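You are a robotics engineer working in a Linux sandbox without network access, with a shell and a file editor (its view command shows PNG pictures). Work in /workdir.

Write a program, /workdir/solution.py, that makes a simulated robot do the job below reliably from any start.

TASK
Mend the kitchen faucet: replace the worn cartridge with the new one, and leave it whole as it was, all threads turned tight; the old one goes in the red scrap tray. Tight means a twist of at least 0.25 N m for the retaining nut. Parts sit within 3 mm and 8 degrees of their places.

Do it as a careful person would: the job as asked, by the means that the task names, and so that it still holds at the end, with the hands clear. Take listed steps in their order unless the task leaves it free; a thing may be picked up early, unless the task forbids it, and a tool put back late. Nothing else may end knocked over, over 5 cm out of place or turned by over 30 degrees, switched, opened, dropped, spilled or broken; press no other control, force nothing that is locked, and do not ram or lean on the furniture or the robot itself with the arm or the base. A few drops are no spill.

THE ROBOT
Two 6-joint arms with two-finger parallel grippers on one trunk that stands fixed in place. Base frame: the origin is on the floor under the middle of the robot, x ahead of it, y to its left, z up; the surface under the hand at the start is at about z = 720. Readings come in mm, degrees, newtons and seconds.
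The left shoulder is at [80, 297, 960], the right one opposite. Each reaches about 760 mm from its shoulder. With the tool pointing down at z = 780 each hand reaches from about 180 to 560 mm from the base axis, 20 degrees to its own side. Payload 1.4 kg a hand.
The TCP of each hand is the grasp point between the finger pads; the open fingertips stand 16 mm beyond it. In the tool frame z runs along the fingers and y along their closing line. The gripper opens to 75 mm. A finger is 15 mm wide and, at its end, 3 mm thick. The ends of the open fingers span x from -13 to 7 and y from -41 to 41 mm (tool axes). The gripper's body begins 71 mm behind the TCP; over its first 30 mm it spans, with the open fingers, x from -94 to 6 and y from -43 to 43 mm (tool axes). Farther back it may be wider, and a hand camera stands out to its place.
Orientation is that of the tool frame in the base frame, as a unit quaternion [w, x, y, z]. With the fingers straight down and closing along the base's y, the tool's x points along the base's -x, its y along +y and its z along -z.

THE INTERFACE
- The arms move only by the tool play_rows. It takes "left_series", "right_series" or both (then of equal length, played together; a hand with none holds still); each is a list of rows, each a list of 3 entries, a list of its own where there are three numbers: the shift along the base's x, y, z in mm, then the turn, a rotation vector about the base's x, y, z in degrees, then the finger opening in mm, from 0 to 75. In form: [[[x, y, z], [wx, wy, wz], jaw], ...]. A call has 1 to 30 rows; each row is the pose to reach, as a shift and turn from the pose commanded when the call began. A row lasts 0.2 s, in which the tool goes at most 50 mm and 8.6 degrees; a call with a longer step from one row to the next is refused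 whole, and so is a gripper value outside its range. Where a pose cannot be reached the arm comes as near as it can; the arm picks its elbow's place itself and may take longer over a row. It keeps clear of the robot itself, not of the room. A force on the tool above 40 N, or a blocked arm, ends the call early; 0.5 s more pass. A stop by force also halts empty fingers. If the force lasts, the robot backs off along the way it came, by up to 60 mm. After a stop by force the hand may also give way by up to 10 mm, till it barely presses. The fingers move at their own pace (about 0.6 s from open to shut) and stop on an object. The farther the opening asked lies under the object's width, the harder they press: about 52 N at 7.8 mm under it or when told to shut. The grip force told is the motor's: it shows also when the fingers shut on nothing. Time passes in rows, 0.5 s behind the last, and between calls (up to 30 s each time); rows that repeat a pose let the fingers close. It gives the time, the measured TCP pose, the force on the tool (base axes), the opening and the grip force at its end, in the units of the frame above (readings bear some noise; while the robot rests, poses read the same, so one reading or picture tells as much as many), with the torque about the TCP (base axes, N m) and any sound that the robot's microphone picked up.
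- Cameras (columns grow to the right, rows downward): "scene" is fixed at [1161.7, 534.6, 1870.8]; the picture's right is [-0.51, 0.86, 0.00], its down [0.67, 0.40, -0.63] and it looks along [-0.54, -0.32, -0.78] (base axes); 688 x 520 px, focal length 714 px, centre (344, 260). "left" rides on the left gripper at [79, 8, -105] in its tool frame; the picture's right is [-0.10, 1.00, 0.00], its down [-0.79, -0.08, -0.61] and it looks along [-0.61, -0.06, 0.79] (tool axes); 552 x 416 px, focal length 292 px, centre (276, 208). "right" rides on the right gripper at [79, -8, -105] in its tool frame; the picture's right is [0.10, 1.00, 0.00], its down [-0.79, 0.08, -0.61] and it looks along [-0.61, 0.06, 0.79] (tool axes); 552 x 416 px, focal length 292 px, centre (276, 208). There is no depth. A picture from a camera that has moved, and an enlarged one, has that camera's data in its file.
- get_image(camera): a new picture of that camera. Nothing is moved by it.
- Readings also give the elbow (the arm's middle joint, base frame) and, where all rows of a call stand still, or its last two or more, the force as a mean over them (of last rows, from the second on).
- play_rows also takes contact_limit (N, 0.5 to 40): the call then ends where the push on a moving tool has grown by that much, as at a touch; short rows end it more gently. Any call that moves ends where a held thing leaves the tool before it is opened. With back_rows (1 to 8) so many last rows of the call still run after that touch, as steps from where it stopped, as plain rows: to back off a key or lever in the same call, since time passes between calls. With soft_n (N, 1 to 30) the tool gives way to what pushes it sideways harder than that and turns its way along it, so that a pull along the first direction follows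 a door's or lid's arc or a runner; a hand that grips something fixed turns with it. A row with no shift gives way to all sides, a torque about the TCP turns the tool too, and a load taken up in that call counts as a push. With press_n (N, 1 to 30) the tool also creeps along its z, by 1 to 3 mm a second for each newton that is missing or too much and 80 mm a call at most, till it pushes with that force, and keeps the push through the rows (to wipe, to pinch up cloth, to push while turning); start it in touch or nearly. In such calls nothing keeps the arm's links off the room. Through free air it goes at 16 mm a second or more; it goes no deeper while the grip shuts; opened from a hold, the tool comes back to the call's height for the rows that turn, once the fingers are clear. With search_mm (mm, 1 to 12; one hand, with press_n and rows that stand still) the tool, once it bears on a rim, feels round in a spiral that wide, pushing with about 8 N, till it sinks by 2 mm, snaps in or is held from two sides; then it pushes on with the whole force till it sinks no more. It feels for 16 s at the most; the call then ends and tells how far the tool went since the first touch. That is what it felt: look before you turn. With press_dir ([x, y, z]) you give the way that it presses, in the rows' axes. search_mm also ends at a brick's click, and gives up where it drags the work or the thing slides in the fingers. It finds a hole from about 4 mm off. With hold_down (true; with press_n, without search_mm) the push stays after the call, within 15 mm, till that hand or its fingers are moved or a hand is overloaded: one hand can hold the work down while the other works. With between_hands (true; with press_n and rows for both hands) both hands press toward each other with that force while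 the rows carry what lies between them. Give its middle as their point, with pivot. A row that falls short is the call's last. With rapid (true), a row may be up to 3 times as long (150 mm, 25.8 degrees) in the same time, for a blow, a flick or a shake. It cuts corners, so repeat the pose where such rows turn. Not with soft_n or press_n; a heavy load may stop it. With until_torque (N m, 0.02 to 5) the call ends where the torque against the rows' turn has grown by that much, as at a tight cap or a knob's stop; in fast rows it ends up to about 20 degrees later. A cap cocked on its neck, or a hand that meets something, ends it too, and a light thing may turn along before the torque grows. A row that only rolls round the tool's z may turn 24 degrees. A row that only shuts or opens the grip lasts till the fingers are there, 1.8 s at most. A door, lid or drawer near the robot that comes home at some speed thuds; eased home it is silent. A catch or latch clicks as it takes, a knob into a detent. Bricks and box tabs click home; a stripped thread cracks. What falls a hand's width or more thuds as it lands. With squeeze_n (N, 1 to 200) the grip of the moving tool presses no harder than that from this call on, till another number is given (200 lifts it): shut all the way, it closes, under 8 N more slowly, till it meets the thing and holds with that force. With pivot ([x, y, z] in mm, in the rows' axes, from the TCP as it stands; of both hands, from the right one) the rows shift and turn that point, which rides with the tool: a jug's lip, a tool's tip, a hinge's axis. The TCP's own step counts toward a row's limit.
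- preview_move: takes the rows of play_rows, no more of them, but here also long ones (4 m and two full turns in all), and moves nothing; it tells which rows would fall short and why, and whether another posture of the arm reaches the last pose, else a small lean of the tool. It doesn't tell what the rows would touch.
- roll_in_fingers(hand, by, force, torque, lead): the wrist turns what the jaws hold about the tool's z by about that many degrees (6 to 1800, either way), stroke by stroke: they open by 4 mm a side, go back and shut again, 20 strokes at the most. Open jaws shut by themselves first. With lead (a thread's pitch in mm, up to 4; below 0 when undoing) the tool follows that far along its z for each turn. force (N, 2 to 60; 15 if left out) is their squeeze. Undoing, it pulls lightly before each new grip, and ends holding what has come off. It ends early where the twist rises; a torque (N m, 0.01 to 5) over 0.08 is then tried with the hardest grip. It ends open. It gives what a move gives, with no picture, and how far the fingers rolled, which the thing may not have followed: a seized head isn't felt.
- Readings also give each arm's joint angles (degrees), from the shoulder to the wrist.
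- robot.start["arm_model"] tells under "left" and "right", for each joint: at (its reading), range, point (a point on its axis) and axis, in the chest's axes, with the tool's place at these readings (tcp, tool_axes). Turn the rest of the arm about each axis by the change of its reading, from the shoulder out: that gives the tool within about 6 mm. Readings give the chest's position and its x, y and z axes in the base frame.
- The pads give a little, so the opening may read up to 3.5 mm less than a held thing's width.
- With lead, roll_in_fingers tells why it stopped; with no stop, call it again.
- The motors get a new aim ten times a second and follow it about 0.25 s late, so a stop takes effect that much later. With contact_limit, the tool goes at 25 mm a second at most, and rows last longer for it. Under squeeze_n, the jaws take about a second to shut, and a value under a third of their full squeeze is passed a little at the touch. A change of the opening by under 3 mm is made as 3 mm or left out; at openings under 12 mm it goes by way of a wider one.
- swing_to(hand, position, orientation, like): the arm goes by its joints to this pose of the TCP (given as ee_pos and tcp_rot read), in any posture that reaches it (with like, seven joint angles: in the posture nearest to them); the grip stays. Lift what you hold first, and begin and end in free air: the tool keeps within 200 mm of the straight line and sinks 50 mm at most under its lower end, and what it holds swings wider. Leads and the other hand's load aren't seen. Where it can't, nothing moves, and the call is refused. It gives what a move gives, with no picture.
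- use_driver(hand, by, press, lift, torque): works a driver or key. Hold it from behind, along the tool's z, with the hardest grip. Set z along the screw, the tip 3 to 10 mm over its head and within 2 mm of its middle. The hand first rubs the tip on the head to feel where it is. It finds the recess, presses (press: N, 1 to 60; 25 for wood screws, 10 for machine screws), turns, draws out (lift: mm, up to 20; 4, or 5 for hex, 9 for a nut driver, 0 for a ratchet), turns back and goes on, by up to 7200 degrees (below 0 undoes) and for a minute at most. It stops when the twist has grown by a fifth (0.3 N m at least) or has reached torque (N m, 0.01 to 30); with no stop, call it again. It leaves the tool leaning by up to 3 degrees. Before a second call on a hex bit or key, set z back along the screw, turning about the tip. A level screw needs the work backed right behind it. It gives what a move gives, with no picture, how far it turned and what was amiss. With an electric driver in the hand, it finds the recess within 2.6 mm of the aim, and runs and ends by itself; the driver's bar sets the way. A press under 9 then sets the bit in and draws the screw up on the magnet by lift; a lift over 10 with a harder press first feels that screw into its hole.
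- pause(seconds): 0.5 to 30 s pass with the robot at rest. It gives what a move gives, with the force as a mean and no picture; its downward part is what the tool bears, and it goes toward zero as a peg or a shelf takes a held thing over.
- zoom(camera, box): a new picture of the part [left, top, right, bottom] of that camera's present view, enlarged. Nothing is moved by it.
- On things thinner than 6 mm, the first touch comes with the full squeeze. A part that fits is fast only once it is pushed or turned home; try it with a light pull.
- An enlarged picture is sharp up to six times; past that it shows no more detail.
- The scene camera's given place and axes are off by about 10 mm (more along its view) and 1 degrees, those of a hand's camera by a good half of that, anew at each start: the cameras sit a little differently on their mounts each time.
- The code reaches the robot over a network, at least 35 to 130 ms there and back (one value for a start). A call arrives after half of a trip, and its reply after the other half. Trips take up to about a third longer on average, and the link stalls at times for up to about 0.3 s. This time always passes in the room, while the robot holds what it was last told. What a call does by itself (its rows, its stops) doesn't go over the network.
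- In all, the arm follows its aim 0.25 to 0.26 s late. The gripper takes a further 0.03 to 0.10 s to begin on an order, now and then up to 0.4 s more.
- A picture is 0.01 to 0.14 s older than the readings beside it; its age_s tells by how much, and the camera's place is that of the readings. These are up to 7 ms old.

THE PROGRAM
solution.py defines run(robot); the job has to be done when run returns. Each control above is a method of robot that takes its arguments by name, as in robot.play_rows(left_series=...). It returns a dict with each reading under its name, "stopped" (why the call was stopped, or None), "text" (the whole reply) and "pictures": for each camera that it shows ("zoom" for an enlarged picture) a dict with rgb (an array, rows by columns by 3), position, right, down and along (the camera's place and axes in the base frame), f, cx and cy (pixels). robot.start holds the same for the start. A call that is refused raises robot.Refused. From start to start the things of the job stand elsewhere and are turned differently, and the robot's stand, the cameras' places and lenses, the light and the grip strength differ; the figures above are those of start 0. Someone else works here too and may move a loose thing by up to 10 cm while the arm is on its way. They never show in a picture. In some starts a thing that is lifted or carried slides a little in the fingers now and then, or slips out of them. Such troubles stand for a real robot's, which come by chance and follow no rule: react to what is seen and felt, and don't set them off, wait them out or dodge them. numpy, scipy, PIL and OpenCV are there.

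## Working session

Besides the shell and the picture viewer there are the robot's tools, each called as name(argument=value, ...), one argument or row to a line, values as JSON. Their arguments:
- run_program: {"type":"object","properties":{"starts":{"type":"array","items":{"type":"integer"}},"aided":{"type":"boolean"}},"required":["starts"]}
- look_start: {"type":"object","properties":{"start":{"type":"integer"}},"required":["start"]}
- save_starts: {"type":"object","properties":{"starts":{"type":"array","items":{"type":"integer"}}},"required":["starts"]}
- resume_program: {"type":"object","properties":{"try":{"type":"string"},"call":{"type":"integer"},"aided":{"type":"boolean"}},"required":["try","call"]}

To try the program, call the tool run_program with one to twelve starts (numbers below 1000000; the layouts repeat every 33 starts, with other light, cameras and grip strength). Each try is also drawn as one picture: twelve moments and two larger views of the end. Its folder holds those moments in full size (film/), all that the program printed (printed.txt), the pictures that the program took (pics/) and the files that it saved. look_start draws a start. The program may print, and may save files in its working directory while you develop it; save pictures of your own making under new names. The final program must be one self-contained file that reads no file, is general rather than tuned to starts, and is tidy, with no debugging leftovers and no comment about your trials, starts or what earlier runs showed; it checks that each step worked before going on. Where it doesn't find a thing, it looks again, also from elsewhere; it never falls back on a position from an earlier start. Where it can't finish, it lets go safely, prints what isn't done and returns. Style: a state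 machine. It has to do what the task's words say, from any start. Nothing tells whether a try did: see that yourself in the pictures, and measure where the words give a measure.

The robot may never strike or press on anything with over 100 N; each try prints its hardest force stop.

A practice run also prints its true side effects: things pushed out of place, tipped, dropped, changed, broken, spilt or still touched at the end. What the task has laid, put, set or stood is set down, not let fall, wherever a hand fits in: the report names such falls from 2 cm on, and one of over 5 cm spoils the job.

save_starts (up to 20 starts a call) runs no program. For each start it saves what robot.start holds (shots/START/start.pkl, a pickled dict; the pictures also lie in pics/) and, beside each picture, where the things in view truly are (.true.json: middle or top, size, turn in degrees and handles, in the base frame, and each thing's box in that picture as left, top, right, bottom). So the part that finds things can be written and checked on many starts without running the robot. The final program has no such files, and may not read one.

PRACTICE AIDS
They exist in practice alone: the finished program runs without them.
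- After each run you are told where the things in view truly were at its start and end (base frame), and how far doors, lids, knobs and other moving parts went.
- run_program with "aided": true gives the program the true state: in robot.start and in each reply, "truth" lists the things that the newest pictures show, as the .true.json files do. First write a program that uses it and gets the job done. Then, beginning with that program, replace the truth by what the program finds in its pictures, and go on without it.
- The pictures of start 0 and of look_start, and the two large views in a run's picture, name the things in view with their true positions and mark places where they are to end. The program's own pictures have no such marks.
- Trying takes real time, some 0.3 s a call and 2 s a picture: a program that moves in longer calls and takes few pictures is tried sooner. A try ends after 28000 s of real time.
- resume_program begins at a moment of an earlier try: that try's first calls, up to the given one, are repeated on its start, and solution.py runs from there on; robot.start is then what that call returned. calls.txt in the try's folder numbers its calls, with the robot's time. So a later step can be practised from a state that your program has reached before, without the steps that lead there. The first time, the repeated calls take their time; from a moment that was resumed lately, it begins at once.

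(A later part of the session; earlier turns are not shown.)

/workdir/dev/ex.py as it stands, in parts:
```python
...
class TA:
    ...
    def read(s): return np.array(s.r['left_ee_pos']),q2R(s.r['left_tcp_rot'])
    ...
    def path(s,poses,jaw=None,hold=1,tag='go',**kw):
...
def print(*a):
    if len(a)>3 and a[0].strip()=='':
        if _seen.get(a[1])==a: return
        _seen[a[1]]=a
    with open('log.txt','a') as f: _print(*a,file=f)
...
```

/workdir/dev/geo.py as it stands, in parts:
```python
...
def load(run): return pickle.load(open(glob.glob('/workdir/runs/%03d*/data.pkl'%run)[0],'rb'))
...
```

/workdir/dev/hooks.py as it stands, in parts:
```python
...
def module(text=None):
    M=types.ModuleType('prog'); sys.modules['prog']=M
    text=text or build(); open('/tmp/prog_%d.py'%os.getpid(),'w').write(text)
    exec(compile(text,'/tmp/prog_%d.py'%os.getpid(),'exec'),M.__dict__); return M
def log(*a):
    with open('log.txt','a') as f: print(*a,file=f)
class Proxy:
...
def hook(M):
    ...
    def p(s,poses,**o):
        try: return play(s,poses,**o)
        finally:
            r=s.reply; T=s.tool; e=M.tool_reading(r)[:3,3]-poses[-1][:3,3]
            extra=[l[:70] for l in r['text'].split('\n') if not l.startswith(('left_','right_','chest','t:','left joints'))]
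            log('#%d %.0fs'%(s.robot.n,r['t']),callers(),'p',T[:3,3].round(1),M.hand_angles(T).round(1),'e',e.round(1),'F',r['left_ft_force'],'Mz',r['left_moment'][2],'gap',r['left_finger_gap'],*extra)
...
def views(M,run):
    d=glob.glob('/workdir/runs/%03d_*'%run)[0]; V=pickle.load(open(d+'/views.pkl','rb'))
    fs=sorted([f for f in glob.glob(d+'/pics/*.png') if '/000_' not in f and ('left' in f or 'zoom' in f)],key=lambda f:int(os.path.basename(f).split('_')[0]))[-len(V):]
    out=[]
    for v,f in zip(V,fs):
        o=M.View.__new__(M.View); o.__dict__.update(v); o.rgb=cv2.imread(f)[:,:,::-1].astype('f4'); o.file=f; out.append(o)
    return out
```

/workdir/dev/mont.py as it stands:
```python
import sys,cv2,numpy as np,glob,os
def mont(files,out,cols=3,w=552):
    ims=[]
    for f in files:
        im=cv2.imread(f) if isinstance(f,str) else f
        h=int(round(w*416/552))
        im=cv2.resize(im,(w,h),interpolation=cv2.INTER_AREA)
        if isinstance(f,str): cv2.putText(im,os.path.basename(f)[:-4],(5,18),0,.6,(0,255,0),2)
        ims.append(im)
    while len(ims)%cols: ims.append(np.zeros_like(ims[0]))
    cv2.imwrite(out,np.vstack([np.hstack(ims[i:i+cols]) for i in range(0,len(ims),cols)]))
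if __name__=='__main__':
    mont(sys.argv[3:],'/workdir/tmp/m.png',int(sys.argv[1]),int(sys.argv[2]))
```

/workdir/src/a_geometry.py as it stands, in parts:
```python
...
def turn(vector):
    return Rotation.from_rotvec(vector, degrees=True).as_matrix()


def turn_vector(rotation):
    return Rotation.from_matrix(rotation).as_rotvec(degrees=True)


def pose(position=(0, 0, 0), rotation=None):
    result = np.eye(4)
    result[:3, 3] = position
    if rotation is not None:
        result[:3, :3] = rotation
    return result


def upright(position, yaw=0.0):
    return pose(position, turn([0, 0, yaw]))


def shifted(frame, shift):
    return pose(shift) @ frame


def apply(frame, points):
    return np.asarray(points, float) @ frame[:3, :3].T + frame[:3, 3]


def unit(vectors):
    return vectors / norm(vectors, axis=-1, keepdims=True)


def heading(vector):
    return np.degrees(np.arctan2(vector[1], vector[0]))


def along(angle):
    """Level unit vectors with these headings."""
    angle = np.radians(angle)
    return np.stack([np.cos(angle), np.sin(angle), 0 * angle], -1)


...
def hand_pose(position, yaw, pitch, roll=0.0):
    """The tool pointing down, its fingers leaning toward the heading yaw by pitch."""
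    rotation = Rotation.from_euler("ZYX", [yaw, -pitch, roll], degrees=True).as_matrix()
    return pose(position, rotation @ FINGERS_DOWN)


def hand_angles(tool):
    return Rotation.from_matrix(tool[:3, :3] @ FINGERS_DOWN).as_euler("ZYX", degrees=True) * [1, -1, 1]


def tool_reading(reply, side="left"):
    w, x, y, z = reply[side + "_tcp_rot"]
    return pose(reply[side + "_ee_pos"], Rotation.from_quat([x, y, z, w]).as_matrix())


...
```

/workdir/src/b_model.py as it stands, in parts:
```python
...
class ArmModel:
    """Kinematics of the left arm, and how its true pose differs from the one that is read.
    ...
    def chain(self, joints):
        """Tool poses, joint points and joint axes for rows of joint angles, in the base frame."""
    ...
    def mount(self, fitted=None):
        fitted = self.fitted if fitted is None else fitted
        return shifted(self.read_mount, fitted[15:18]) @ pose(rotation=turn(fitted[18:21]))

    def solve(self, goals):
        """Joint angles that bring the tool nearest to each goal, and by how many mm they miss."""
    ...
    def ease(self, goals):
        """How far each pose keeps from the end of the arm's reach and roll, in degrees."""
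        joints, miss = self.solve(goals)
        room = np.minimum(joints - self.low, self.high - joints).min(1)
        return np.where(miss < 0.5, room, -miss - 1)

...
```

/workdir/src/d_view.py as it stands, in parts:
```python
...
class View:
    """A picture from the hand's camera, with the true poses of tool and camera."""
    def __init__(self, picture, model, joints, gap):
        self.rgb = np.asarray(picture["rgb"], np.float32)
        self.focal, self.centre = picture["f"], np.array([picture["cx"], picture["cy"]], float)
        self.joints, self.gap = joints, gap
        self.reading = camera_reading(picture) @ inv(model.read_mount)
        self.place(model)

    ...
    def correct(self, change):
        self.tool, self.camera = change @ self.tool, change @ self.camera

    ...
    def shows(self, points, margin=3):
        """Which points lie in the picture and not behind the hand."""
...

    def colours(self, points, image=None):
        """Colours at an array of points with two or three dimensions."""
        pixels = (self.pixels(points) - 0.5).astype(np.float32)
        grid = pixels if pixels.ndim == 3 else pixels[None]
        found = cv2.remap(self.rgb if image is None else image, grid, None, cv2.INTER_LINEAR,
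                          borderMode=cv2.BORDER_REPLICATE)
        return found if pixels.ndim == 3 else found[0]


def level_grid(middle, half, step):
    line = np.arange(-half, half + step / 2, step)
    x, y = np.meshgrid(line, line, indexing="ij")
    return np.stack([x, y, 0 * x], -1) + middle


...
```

View /workdir/tmp/m.png

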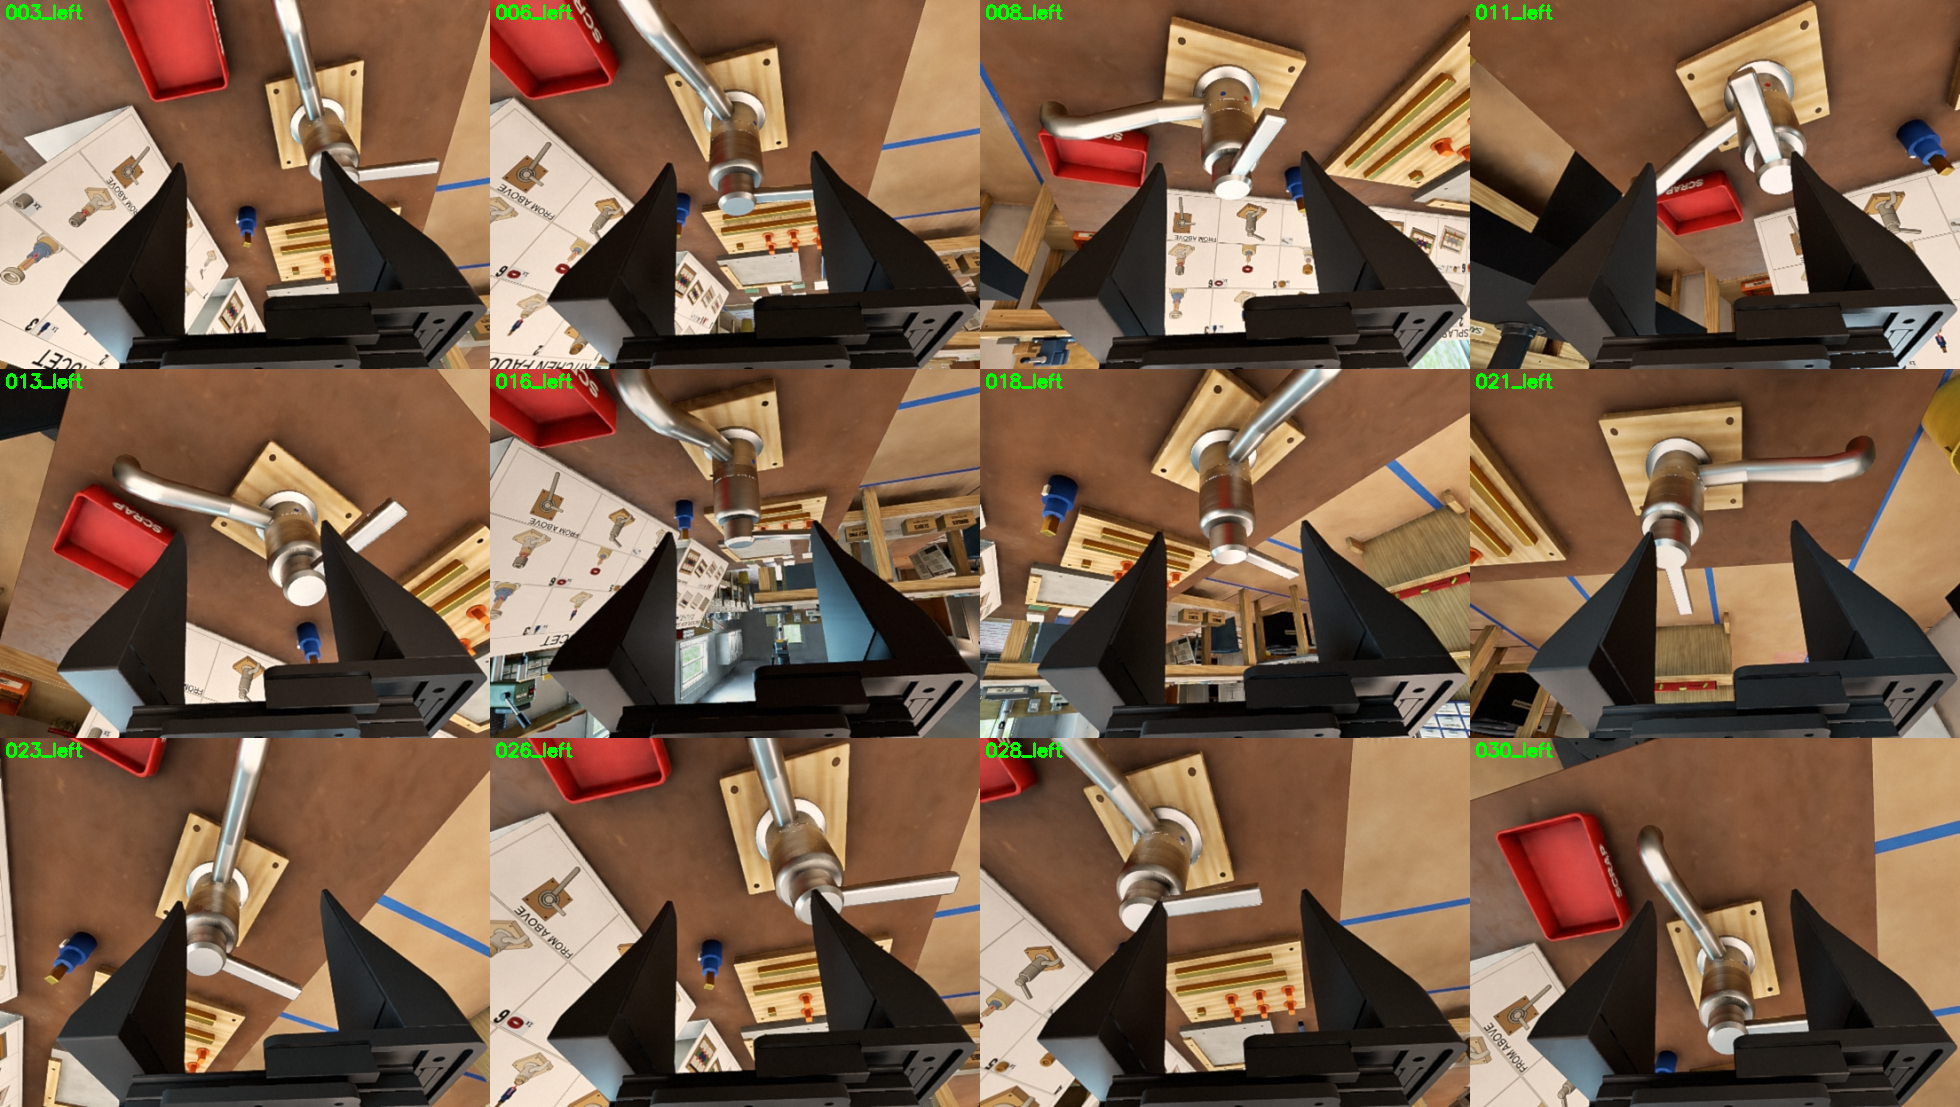

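```bash
cd /workdir; ls runs/016_start0; tail -n 3 runs/016_start0/calls.txt | cut -c1-300; python3 dev/mont.py 4 490 $(ls runs/016_start11/pics/*left.png runs/016_start14/pics/*left.png | grep -v /000); cat > tmp/t1.py <<'E'
exec(open('/workdir/dev/hooks.py').read()); M=module(); globals().update({k:v for k,v in vars(M).items() if not k.startswith('__')})
m=ArmModel(pickle.load(open('shots/0/start.pkl','rb')))
m.fitted=np.array([472.37,124.39,723.15,-0.1,-1.03,0.59,1.21,1.27,1.64,0.,0.03,0.06,0.01,-0.04,-0.,10.22,-2.94,-3.03,0.45,-0.54,-0.44])
b=heading(-m.shoulder)
for back in np.arange(0,150,10):
    T=hand_pose([0,0,0],b+100,10); C=T@m.mount()
    ray=C[:3,:3]@unit(np.array([0,-.27,1]))
    p=np.array([0,0,18])-ray*290-C[:3,3]-along(b)*back
    p[2]=max(p[2],195); T=shifted(T,p)
    if m.ease([T])[0]>8: break
A=hand_pose([-79.6,-32.5,194.3],28,24.9)
G=[hand_pose(A[:3,3]*(1-s)+T[:3,3]*s,*(hand_angles(A)*(1-s)+hand_angles(T)*s)) for s in np.linspace(0,1,8)]
t=time.time(); print(*m.solve(G),time.time()-t,sep='\n')
E
python3 tmp/t1.py
```

```text
calls.txt
film
film.png
log.txt
pics
printed.txt
solution.py
views.pkl
14 20.3 s play_rows
15 20.4 s get_image
16 21.5 s play_rows
[[ 36.09  22.06  92.26  52.83 110.96  60.08]
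 [ 34.9   25.53  86.9   57.95 110.02  66.59]
 [ 33.65  28.78  81.81  62.66 108.68  72.94]
 [ 32.37  31.77  77.06  66.87 107.01  79.13]
 [ 31.09  34.44  72.77  70.51 105.09  85.18]
 [ 29.84  36.74  69.04  73.51 102.97  91.12]
 [ 28.63  38.63  65.97  75.81 100.72  97.01]
 [ 27.5   40.06  63.68  77.35  98.41 102.89]]
[0. 0. 0. 0. 0. 0. 0. 0.]
0.004240989685058594
```

View /workdir/tmp/m.png

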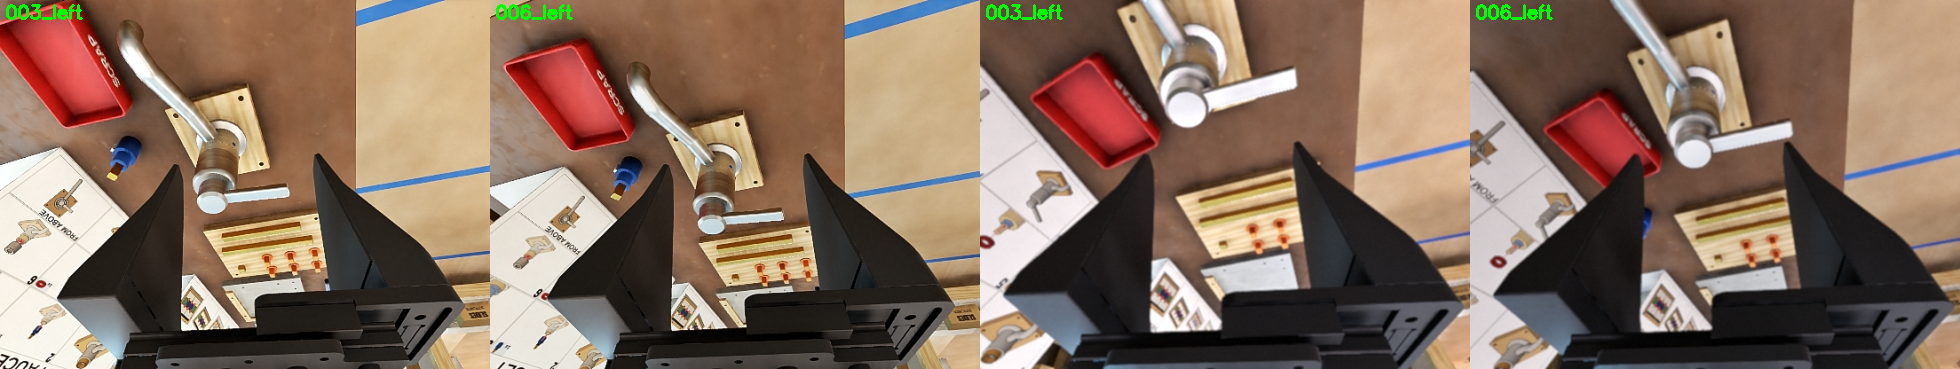

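```bash
cd /workdir; sed -i 's/extra=\[l\[:70\]/extra=[l[:60]+(l[60:] if "reach" in l else "")/' dev/hooks.py; cp solution.py dev/calib_try.py; cat > solution.py <<'E'
exec(open('/workdir/dev/hooks.py').read())
M=module(); hook(M); globals().update({k:v for k,v in vars(M).items() if not k.startswith('__')})
def run(robot):
    robot=Proxy(robot)
    st=pickle.load(open('/workdir/shots/0/start.pkl','rb')); robot.start={**st,**robot.pause(seconds=.5)}
    log(robot.start['text'])
    m=ArmModel(st)
    here=tool_reading(robot.start)
    for q in ([34.9,25.53,86.9,57.95,110.02,66.59],[33.65,28.78,81.81,62.66,108.68,72.94],[31.09,34.44,72.77,70.51,105.09,85.18],[27.5,40.06,63.68,77.35,98.41,102.89]):
        T=m.chain(np.array([q]))[0][0]
        r=robot.preview_move(left_series=[[(T[:3,3]-here[:3,3]).tolist(),turn_vector(T[:3,:3]@here[:3,:3].T).tolist(),75]]); log(r['text'])
E
```

```text
(no output)
```

resume_program(
  try="016_start0",
  call=15,
)

```text
start 0: the program ran to its end; ended at 22 s after 5 calls; force stops 0; side effects: none; picture: runs/017_start0/film.png
truly, at the start (base frame, mm): new cartridge middle [425.0, 233.0, 760.0], turned 15.0 degrees; dome cover middle [480.0, 120.0, 817.0], turned 180.0 degrees; lever handle middle [480.0, 156.0, 857.0], turned 180.0 degrees; red scrap tray top [330.0, -30.0, 724.0], turned 177.0 degrees; scrap tray middle [330.0, -30.0, 737.0], turned 177.0 degrees; faucet leaflet middle [632.0, -142.0, 853.0], turned 173.0 degrees
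truly, at the end (base frame, mm): new cartridge middle [425.0, 233.0, 760.0], turned 15.0 degrees; dome cover middle [480.0, 120.0, 817.0], turned 180.0 degrees; lever handle middle [480.0, 156.0, 857.0], turned 180.0 degrees; red scrap tray top [330.0, -30.0, 724.0], turned 177.0 degrees; scrap tray middle [330.0, -30.0, 737.0], turned 177.0 degrees; faucet leaflet middle [632.0, -142.0, 853.0], turned 173.0 degrees; short edge trim middle [707.0, 125.0, 740.0], turned -90.0 degrees; long edge trim middle [759.0, 125.0, 740.0], turned -90.0 degrees; tee spacer middle [815.0, 115.0, 745.0], turned 180.0 degrees
```

```bash
cd /workdir; cat $(ls -d runs/* | tail -1)/log.txt
```

```text
t: 21.5
left_ee_pos: [398.8, 82.5, 915.1]
left_tcp_rot: [0.205, -0.222, 0.952, 0.044]
left_ft_force: [-1.0, 0.2, -0.9]
left_mean force: [-1.11, 1.18, -0.33]
left_moment: [0.0, 0.04, 0.0]
left_finger_gap: 75.0
left_gripper_force: 0.0
left_joint angles: [36.1, 23.1, 0.0, 91.1, 53.6, 111.1, 60.2]
left_elbow: [160.0, 226.9, 1203.2]
right_ee_pos: [268.9, -49.4, 1021.1]
right_tcp_rot: [0.003, -0.002, 1.0, 0.006]
right_ft_force: [0.8, 0.3, -0.4]
right_mean force: [0.29, -0.12, -0.01]
right_moment: [0.0, 0.0, -0.01]
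right_finger_gap: 75.0
right_gripper_force: 0.0
right_joint angles: [44.7, 19.2, 0.0, 72.7, 87.5, 89.7, 44.4]
right_elbow: [136.1, -225.0, 1209.0]
chest position: [0.0, 0.1, 960.1]
chest axes: [[1.0, 0.0, 0.0], [0.0, 1.0, 0.0], [0.0, 0.0, 1.0]]
every row is in reach
left hand would fall short: row 1 (row 1: the arm would meet the other arm; short by 11.0 mm and 12.0 degrees; another posture of the arm reaches the last pose)
every row is in reach
every row is in reach
```

```bash
cd /workdir; cat > src/e_track.py <<'E'
# ---------------------------------------------------------------- fitting shapes to pictures

class Shape:
    """A thing's solids and sharp edges.

    tubes: (inner radius, outer radius, bottom, top) round the z axis.
    circles: (radius, x, y, z) of level edges.
    blocks: (lower corners, upper corners) of convex prisms, counter-clockwise.
    """

    def __init__(self, tubes=(), circles=(), blocks=()):
        self.tubes, self.faces = tubes, []
        points, tangents = [], []
        for radius, *middle in circles:
            angles = np.linspace(0, 360, 16 + 3 * round(radius), endpoint=False)
            points.append(middle + radius * along(angles))
            tangents.append(along(angles + 90))
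        for low, high in blocks:
            next_low, next_high = np.roll(low, -1, 0), np.roll(high, -1, 0)
            for start, end in zip(np.r_[low, high, low], np.r_[next_low, next_high, high]):
                count = round(np.sqrt(norm(end - start)) * 1.8)
                points.append(np.linspace(start, end, count + 2)[1:-1])
                tangents.append(np.tile(unit(end - start), (count, 1)))
            lid = np.cross(high[1] - high[0], high[2] - high[1])
            normals = unit(np.r_[np.cross(next_low - low, high - low), [lid, -lid]])
            self.faces.append((normals, (normals * np.r_[low, high[:1], low[:1]]).sum(1)))
        self.points, self.tangents = np.concatenate(points), np.concatenate(tangents)

    def edges(self, eye):
        """Points and tangents of the sharp edges and of the round walls' outlines."""
        points, tangents = [self.points], [self.tangents]
        for _, radius, bottom, top in self.tubes:
            spread = np.degrees(np.arccos(min(1.0, radius / norm(eye[:2]))))
            heights = np.linspace(bottom, top, 2 + round((top - bottom) / 2.5))[1:-1, None] * UP
            for side in (-1, 1):
                points.append(radius * along(heading(eye) + side * spread) + heights)
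                tangents.append(np.tile(UP, (len(heights), 1)))
        return np.concatenate(points), np.concatenate(tangents)

    def contains(self, points, skin=0.2):
        radii, heights = np.hypot(points[..., 0], points[..., 1]), points[..., 2]
        inside = np.zeros(heights.shape, bool)
        for inner, outer, bottom, top in self.tubes:
            inside |= (radii >= inner) & (radii < outer - skin) & (heights > bottom) & (heights < top - skin)
        for normals, offsets in self.faces:
            inside |= (points @ normals.T < offsets - skin).all(-1)
        return inside


def visible_edges(view, shape, frame, others=()):
    """The edge points that the view shows, and the direction across each edge."""
    points, tangents = shape.edges(apply(inv(frame), view.eye))
    points, tangents = apply(frame, points), tangents @ frame[:3, :3].T
    rays = unit(view.eye - points)
    probes = points[:, None] + rays[:, None] * np.geomspace(0.8, 150, 50)[:, None]
    across = np.cross(rays, tangents)
    seen = view.shows(points) & (norm(across, axis=1) > 0.3)
    for solid, place in ((shape, frame), *others):
        seen &= ~solid.contains(apply(inv(place), probes)).any(1)
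    return points[seen], unit(across[seen])


def edge_agreement(view, points, across, blur, shifts):
    """For each shift in pixels, how well the picture's edges lie along the given ones, from 0 to 1."""
    a, b, c = view.edge_field(blur)
    pixels = view.pixels(points)
    x, y = unit(view.pixels(points + 0.1 * across) - pixels).T
    column, row = np.moveaxis((pixels + shifts[:, None]).astype(int), -1, 0)
    at = np.clip(row, 0, a.shape[0] - 1), np.clip(column, 0, a.shape[1] - 1)
    return np.maximum(a[at] + b[at] * (x * x - y * y) + c[at] * 2 * x * y, 0).mean(1)


def search(view, shape, frames, reach, level, others=()):
    """The best of some poses, shifted by up to reach mm: on the level, or else across the view."""
    best = -1.0, frames[0]
    for frame in frames:
        points, across = visible_edges(view, shape, frame, others)
        if len(points) < 20:
            continue
        points, across = points[::1 + len(points) // 160], across[::1 + len(points) // 160]
        middle = points.mean(0)
        ray = unit(middle - view.eye)
        side = unit(np.cross(ray, UP + [1e-3, 0, 0]))
        step = max(reach / 20, 0.8 * norm(middle - view.eye) / view.focal)
        shifts = level_grid([0, 0, 0], reach, step).reshape(-1, 3)[:, :2]
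        shifts = shifts @ np.array([side, np.cross(side, UP if level else ray)])
        blur = round(max(1.0, 0.7 * step * view.focal / norm(middle - view.eye)))
        scores = edge_agreement(view, points, across, blur, view.pixels(middle + shifts) - view.pixels(middle))
        if scores.max() > best[0]:
            best = scores.max(), shifted(frame, shifts[scores.argmax()])
    return best[1]


def edge_offsets(view, points, across, window):
    """How far across each edge point the picture's edge lies, and how clear it is, from 0 to 1."""
    pixel = norm(points - view.eye, axis=1).mean() / view.focal
    window = max(window, 2 * pixel)
    offsets = np.arange(-window - 2 * pixel, window + 2 * pixel, pixel / 3)
    colours = view.colours(points[:, None] + offsets[:, None] * across[:, None], view.smooth)
    slope = 3 * norm(ndimage.gaussian_filter1d(colours, 2, axis=1, order=1), axis=2)
    peaks = (slope == ndimage.maximum_filter1d(slope, 5, axis=1)) & (abs(offsets) < window)
    choice = (peaks * np.sqrt(slope) * np.exp(-1.2 * (offsets / window) ** 2)).argmax(1)
    strength = (peaks * slope)[np.arange(len(points)), choice]
    return offsets[choice], strength ** 2 / (strength ** 2 + 16), window


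def track(view, shape, frame, spread, others=(), axes=np.eye(3), window=1.8):
    """Fits a shape's pose to the picture's edges. Returns the pose and a score from 0 to 1.

    spread tells how far the pose may be off: three shifts and three turns, in the given axes.
    """
    start, change = frame, np.zeros(6)
    for share in (1, 0.8, 0.6, 0.45, 0.35, 0.3):
        points, across = visible_edges(view, shape, frame, others)
        if len(points) < 20:
            return start, 0.0
        if share == 1:
            pivot = points.mean(0)
        offsets, clear, width = edge_offsets(view, points, across, max(0.5, window * share))
        slopes = np.c_[across @ axes, np.radians(np.cross(points - pivot - axes @ change[:3], across)) @ axes]
        wanted = offsets + slopes @ change
        for _ in range(4):
            weight = clear / (1 + ((wanted - slopes @ change) / (0.3 * width)) ** 2) ** 2 / (0.7 * width) ** 2
            normal = slopes.T @ (weight[:, None] * slopes) + np.diag(np.power(spread, -2.0))
            change = np.linalg.solve(normal, slopes.T @ (weight * wanted))
        frame = pose(pivot + axes @ change[:3], turn(axes @ change[3:])) @ shifted(start, -pivot)
    points, across = visible_edges(view, shape, frame, others)
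    if len(points) < 20:
        return start, 0.0
    blur = round(max(1.0, 0.2 * view.focal / norm(pivot - view.eye)))
    return frame, edge_agreement(view, points, across, blur, np.zeros((1, 2)))[0]


E
python3 - <<'E'
s=open('/workdir/src/d_view.py').read()
s=s.replace('''        self.focal, self.centre = picture["f"]''','''        self.smooth, self.fields = cv2.GaussianBlur(self.rgb, (0, 0), 0.7), {}
        self.focal, self.centre = picture["f"]''')
s=s.replace('''    def colours(self''','''    def edge_field(self, blur):
        """For each pixel, three numbers that tell how clear an edge lies there, and which way."""
        if blur not in self.fields:
            image = cv2.GaussianBlur(self.rgb, (0, 0), blur)
            x, y = (cv2.Sobel(image, -1, *order, scale=blur / 8) for order in ((1, 0), (0, 1)))
            xx, yy, xy = (x * x).sum(2), (y * y).sum(2), (x * y).sum(2)
            scale = 1 / (xx + yy + 9)
            self.fields[blur] = -1.5 * (xx + yy) * scale, 2.5 * (xx - yy) * scale, 5 * xy * scale
        return self.fields[blur]

    def colours(self''')
open('/workdir/src/d_view.py','w').write(s)
s=open('/workdir/dev/hooks.py').read()
s=s.replace("o.file=f; out","o.file=f; o.smooth=cv2.GaussianBlur(o.rgb,(0,0),.7); o.fields={}; out")
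s+='''
def old_views(M,run,gap=75):
    out=[]; mount=M.pose(np.array([79.5,7.75,-104.55])+[9.54,-3.15,-4.09],M.turn([.616,.476,.085])@M.turn([-28.45,-31.33,91.76]))
    for d in pickle.load(open(glob.glob('/workdir/runs/%03d*/data.pkl'%run)[0],'rb')):
        o=M.View.__new__(M.View); c=d['c']; o.rgb=c['rgb'].astype('f4'); o.smooth=cv2.GaussianBlur(o.rgb,(0,0),.7); o.fields={}
        o.focal=c['f']; o.centre=np.array([c['cx'],c['cy']]); o.gap=gap
        o.camera=M.pose(d['pose'][0]-[480,120,720],d['pose'][1]); o.tool=o.camera@np.linalg.inv(mount); out.append(o)
    return out
def overlay(M,v,items,text='',k=2,im=None):
    if im is None: im=cv2.resize(v.rgb[:,:,::-1].astype(np.uint8),None,fx=k,fy=k,interpolation=cv2.INTER_CUBIC)
    for i,(sh,fr,oth) in enumerate(items):
        P,_=M.visible_edges(v,sh,fr,oth)
        for u in v.pixels(P): cv2.circle(im,(int(u[0]*k*8-4),int(u[1]*k*8-4)),6*k,[(0,255,0),(255,0,255),(255,255,0)][i%3],-1,cv2.LINE_AA,3)
    cv2.putText(im,text,(5,16*k),0,.5*k,(0,255,255),k)
    return im
sys.path.insert(0,'/workdir/dev'); from mont import mont
'''
open('/workdir/dev/hooks.py','w').write(s)
E
cat > dev/dims.py <<'E'
exec(open('/workdir/dev/hooks.py').read()); M=module(); globals().update({k:v for k,v in vars(M).items() if not k.startswith('__')})
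def prism(sides,radius,bottom,top):
    c=radius/np.cos(np.pi/sides)*along((np.arange(sides)+.5)*360/sides); return c+bottom*UP,c+top*UP
def bar(x,y,z0,z1,rise=0):
    c=np.array([[x[0],y[0],0],[x[1],y[0],rise],[x[1],y[1],rise],[x[0],y[1],0.]]); return c+z0*UP,c+z1*UP
def fitdims(make,th,obs,free,rounds=4,win=(1.5,1,.6,.5)):
    """obs: list of [view,frame,spread,others]"""
    th=dict(th)
    for w in win:
        sh=make(**th); data=[]
        for o in obs:
            v,fr,sp,oth=o[:4]; o[1],sc=track(v,sh,fr,sp,oth,window=max(w,.8)); fr=o[1]
            eye=apply(inv(fr),v.eye); allp=apply(fr,sh.edges(eye)[0]); P,A=visible_edges(v,sh,fr,oth)
            idx=[np.argmin(norm(allp-p,axis=1)) for p in P]
            off,cl,wd=edge_offsets(v,P,A,w)
            Jd=[]
            for k in free:
                for d in (.01,-.01):
                    p2=apply(fr,make(**{**th,k:th[k]+d}).edges(eye)[0])
                    if len(p2)==len(allp): break
                Jd.append(((p2-allp)[idx]*A).sum(1)/d)
            data.append((np.array(Jd).T,np.c_[A,np.radians(np.cross(P-P.mean(0),A))],off,cl,sp,wd,sc))
        n=len(free); N=n+6*len(data); x=np.zeros(N)
        for it in range(6):
            H=np.eye(N)*0; g=np.zeros(N); H[:n,:n]+=np.eye(n)/1.5**2
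            for i,(Jd,Jp,off,cl,sp,wd,sc) in enumerate(data):
                J=np.zeros((len(off),N)); J[:,:n]=Jd; J[:,n+6*i:n+6*i+6]=Jp
                wt=cl/(1+((off-J@x)/(.4*wd))**2)**2/(.5*wd)**2; H+=J.T@(wt[:,None]*J); g+=J.T@(wt*off)
                H[n+6*i:n+6*i+6,n+6*i:n+6*i+6]+=np.diag(np.power(sp,-2.))
            x=np.linalg.solve(H,g)
        for k,d in zip(free,x): th[k]=round(th[k]+d,2)
        sd=np.sqrt(np.diag(inv(H)))[:n]
    print({k:(float(th[k]),round(float(s),2)) for k,s in zip(free,sd)}); print('scores',np.array([d[-1] for d in data]))
    return th
E
cat > tmp/d1.py <<'E'
exec(open('/workdir/dev/dims.py').read())
def base(bx,by,bz,hr,hx,hy,fr,fz,br,bt,nr,ni,nf,wr):
    return Shape(tubes=[(0,wr,24,74),(18.2,21,74,88)],circles=[(hr,i*hx,j*hy,bz) for i in(-1,1) for j in(-1,1)]+[(fr,0,0,fz),(br,0,0,bt),(nr,0,0,88),(ni,0,0,88),(nf,0,0,74)],blocks=[bar((-bx,bx),(-by,by),0,bz)])
th=dict(bx=70,by=60,bz=18,hr=3.8,hx=58,hy=48,fr=38,fz=19,br=27.7,bt=74,nr=20.9,ni=18.2,nf=21,wr=28)
V=old_views(M,13,45)[1:4]+old_views(M,13,23)[8:]+old_views(M,11,23)[-1:]
cart=Shape(tubes=[(0,17.5,0,34),(0,12,34,55)],circles=[(17.5,0,0,0)],blocks=[prism(4,5.5,55,80)])
oth=[(),(),(),[(cart,upright([-56,115,123]))],[(cart,upright([-1,0,127]))],[(cart,upright([-4,1,96]))],[(cart,upright([-1,0,130]))]]
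obs=[[v,search(v,base(**th),[np.eye(4)],3,False,o),[1,1,1,.2,.2,.2],o] for v,o in zip(V,oth)]
th=fitdims(base,th,obs,['bx','by','bz','hr','fr','fz','br','bt','nr','ni','nf','wr'])
for o in obs: print(o[1][:3,3],turn_vector(o[1][:3,:3]))
mont([overlay(M,o[0],[(base(**th),o[1],o[3])]) for o in obs[:6]],'tmp/m.png',3,660)
E
python3 tmp/d1.py
```

```text
{'bx': (69.46, 0.07), 'by': (59.41, 0.06), 'bz': (17.8, 0.13), 'hr': (3.73, 0.02), 'fr': (38.07, 0.06), 'fz': (18.98, 0.17), 'br': (27.69, 0.03), 'bt': (73.78, 0.06), 'nr': (20.77, 0.03), 'ni': (17.97, 0.03), 'nf': (20.66, 0.04), 'wr': (27.89, 0.03)}
scores [0.81 0.77 0.82 0.7  0.81 0.78 0.78]
[-0.87 -0.15 -0.3 ] [ 0.01 -0.11  0.01]
[-1.08 -0.54  0.03] [ 0.05  0.08 -0.04]
[ 0.01 -0.16 -0.51] [-0.27  0.02 -0.08]
[-0.25  0.9   1.26] [-0.06 -0.   -0.35]
[-0.35  0.77 -0.09] [ 0.17 -0.01 -0.01]
[-0.17  0.04  0.17] [ 0.21 -0.06 -0.09]
[-0.3  -0.1   0.75] [-0.01 -0.2  -0.05]
```

View /workdir/tmp/m.png

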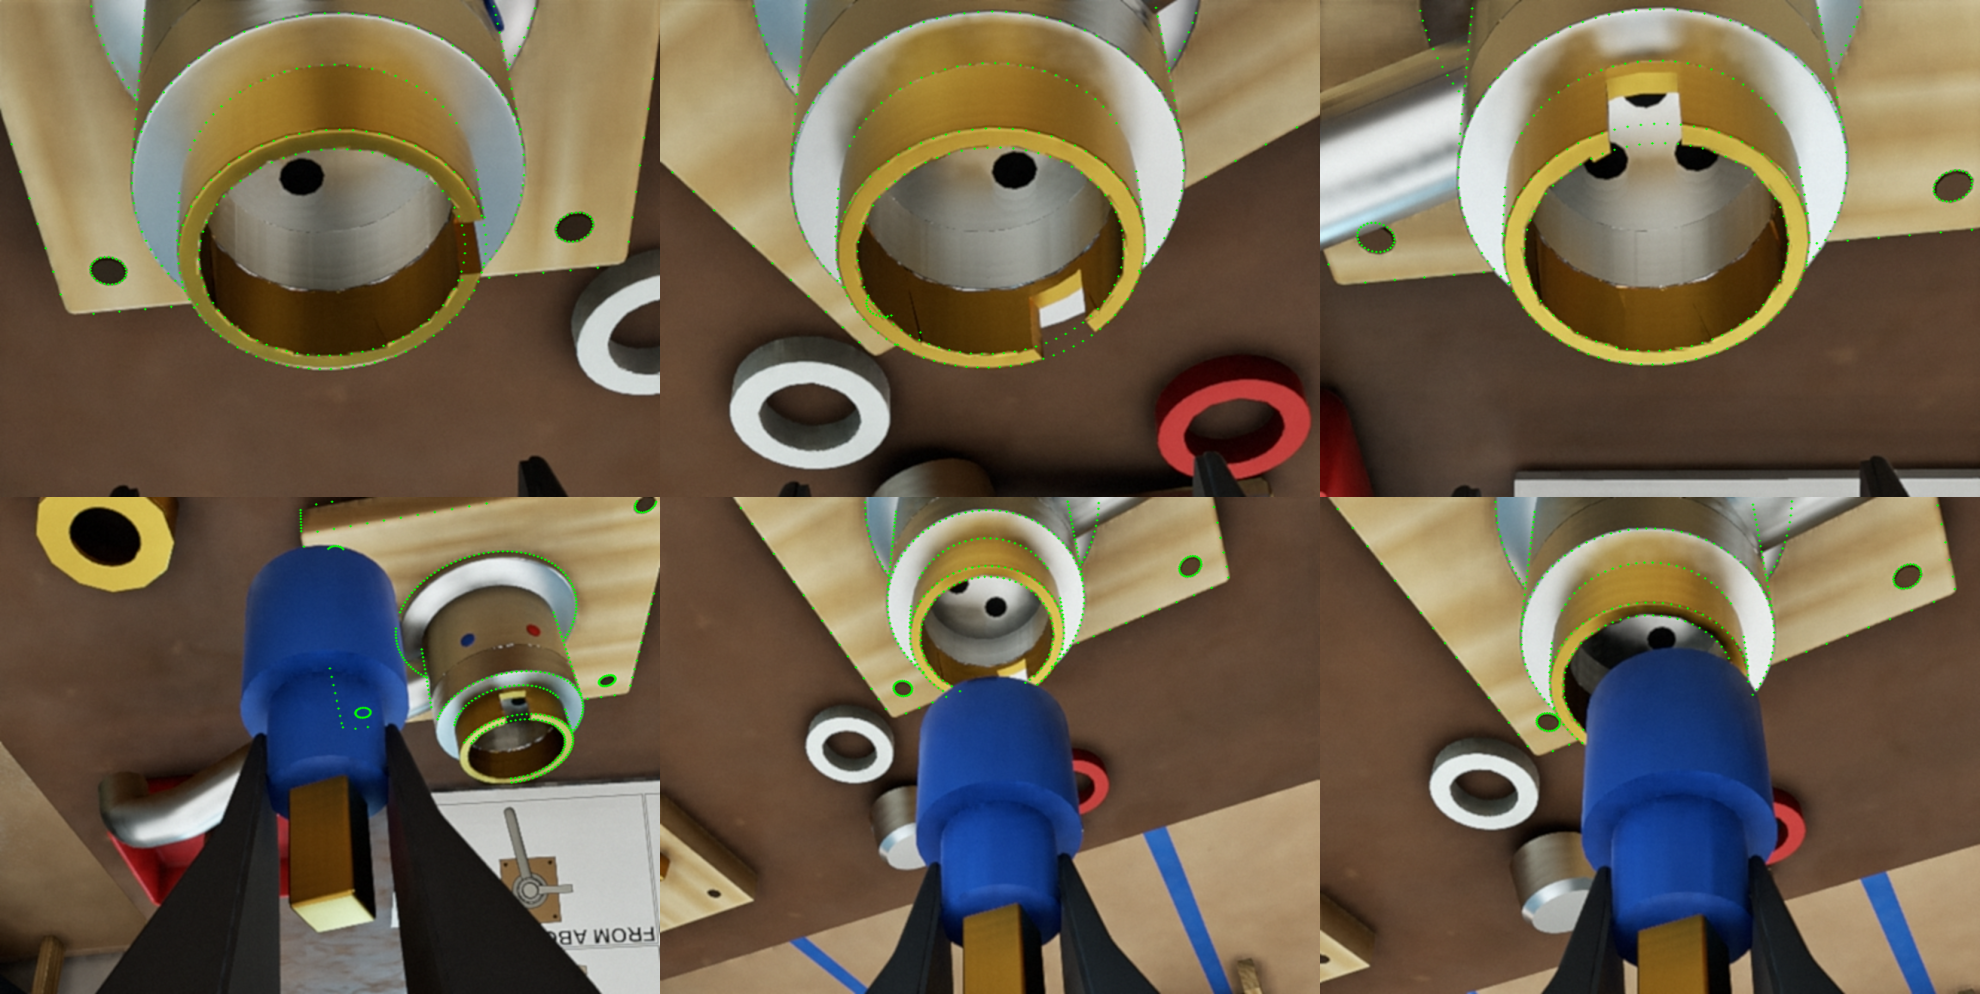

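```bash
cd /workdir; sed -i 's/np.geomspace(0.8, 150, 50)/np.geomspace(0.8, 260, 60)/' src/e_track.py; cat >> dev/dims.py <<'E'
BASE=Shape(tubes=[(0,27.9,24,74)],circles=[(3.73,*h) for h in BOARD_HOLES]+[(38.1,0,0,19),(27.7,0,0,73.9)],blocks=[bar((-69.5,69.5),(-59.5,59.5),0,17.9)])
def anchor(v,oth=()):
    fr,sc=track(v,BASE,search(v,BASE,[np.eye(4)],2,False,oth),[.7,.7,.7,.15,.15,.15],oth,window=1.2); v.correct(inv(fr)); return fr[:3,3],round(sc,2)
E
cat > tmp/d2.py <<'E'
exec(open('/workdir/dev/dims.py').read())
def dome(wr,tr,tz,hr,br): return Shape(tubes=[(0,wr,0,40),(12.5,24,40,45)],circles=[(tr,0,0,tz),(hr,0,0,tz),(br,0,0,0)])
th=dict(wr=28,tr=24,tz=45,hr=12.7,br=27.8)
cart=Shape(tubes=[(0,17.5,0,34),(0,12,34,55)],circles=[(17.5,0,0,0)],blocks=[prism(4,5.5,55,80)]); C=[(cart,upright([0,0,60]))]
V6=old_views(M,6); V7=old_views(M,7,55); V8=old_views(M,8,55)
obs=[]
for v in (V6[8],V7[0],V6[4]):
    print(anchor(v,C+[(dome(**th),upright([0,0,74]))])); obs.append([v,upright([0,0,74]),[.3,.3,.1,.1,.1,.1],C])
v=V8[1]; obs.append([v,search(v,dome(**th),[upright([326-480,260-120,0])],6,True),[3,3,.7,.2,.2,.2],()])
v=V7[1]; obs.append([v,search(v,dome(**th),[upright([0,0,z]) for z in (86,90,94)],4,False),[1,1,3,1,1,1],C])
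th=fitdims(dome,th,obs,['wr','tr','tz','hr','br'])
for o in obs: print(o[1][:3,3],turn_vector(o[1][:3,:3]))
ims=[overlay(M,o[0],[(dome(**th),o[1],o[3])]) for o in obs]
def lever(wr,cr,cz,tr,tz,br,x0,x1,w,z0,z1,rise):
    return Shape(tubes=[(0,wr,0,cz),(0,15,cz,26)],circles=[(cr,0,0,cz),(tr,0,0,tz),(br,0,0,0)],blocks=[bar((x0,x1),(-w,w),z0,z1,rise)])
th=dict(wr=18,cr=18,cz=22.5,tr=15,tz=26,br=17.8,x0=16,x1=90,w=8,z0=14,z1=21,rise=12)
L=pose([0,0,119],turn([0,0,90])@turn([0,3,0])); D=[(dome(28,24,45,12.7,27.8),upright([0,0,74]))]
V6[1].gap=60; V6[2].gap=V6[3].gap=V6[4].gap=V6[5].gap=35
obs=[]
for v in V6[:3]:
    print(anchor(v,D+[(lever(**th),L)])); obs.append([v,search(v,lever(**th),[L],3,False),[1,1,.5,1.5,1.5,2],()])
print(lever(**th).points.shape)
ims+=[overlay(M,o[0],[(lever(**th),o[1],o[3])]) for o in obs]
v=old_views(M,11)[5+2]
for v,P in ((old_views(M,11)[6],[69,145,-128]),):
    T=upright([P[0],P[1],0],P[2]-90)
    ims.append(overlay(M,v,[]))
mont(ims,'tmp/m.png',3,660)
E
python3 tmp/d2.py
```

```text
(array([-0.18,  0.72,  0.19]), np.float64(0.79))
(array([-0.11,  0.83, -0.37]), np.float64(0.71))
(array([-0.08, -1.2 ,  0.76]), np.float64(0.64))
{'wr': (27.97, 0.04), 'tr': (24.1, 0.03), 'tz': (44.95, 0.08), 'hr': (12.29, 0.03), 'br': (27.97, 0.06)}
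scores [0.79 0.75 0.69 0.77 0.83]
[ 0.22 -0.14 74.04] [ 0.02  0.03 -0.  ]
[-0.01 -0.07 73.98] [-0.04  0.01 -0.  ]
[-0.02  0.59 73.93] [0.   0.02 0.  ]
[-152.61  141.12    1.54] [ 0.16 -0.01  0.  ]
[-0.21  1.06 91.14] [0.25 0.14 0.02]
(array([-1.06, -0.78,  0.  ]), np.float64(0.54))
(array([-0.87, -0.7 ,  0.21]), np.float64(0.36))
(array([-1.03, -0.95,  0.31]), np.float64(0.39))
(313, 3)
```

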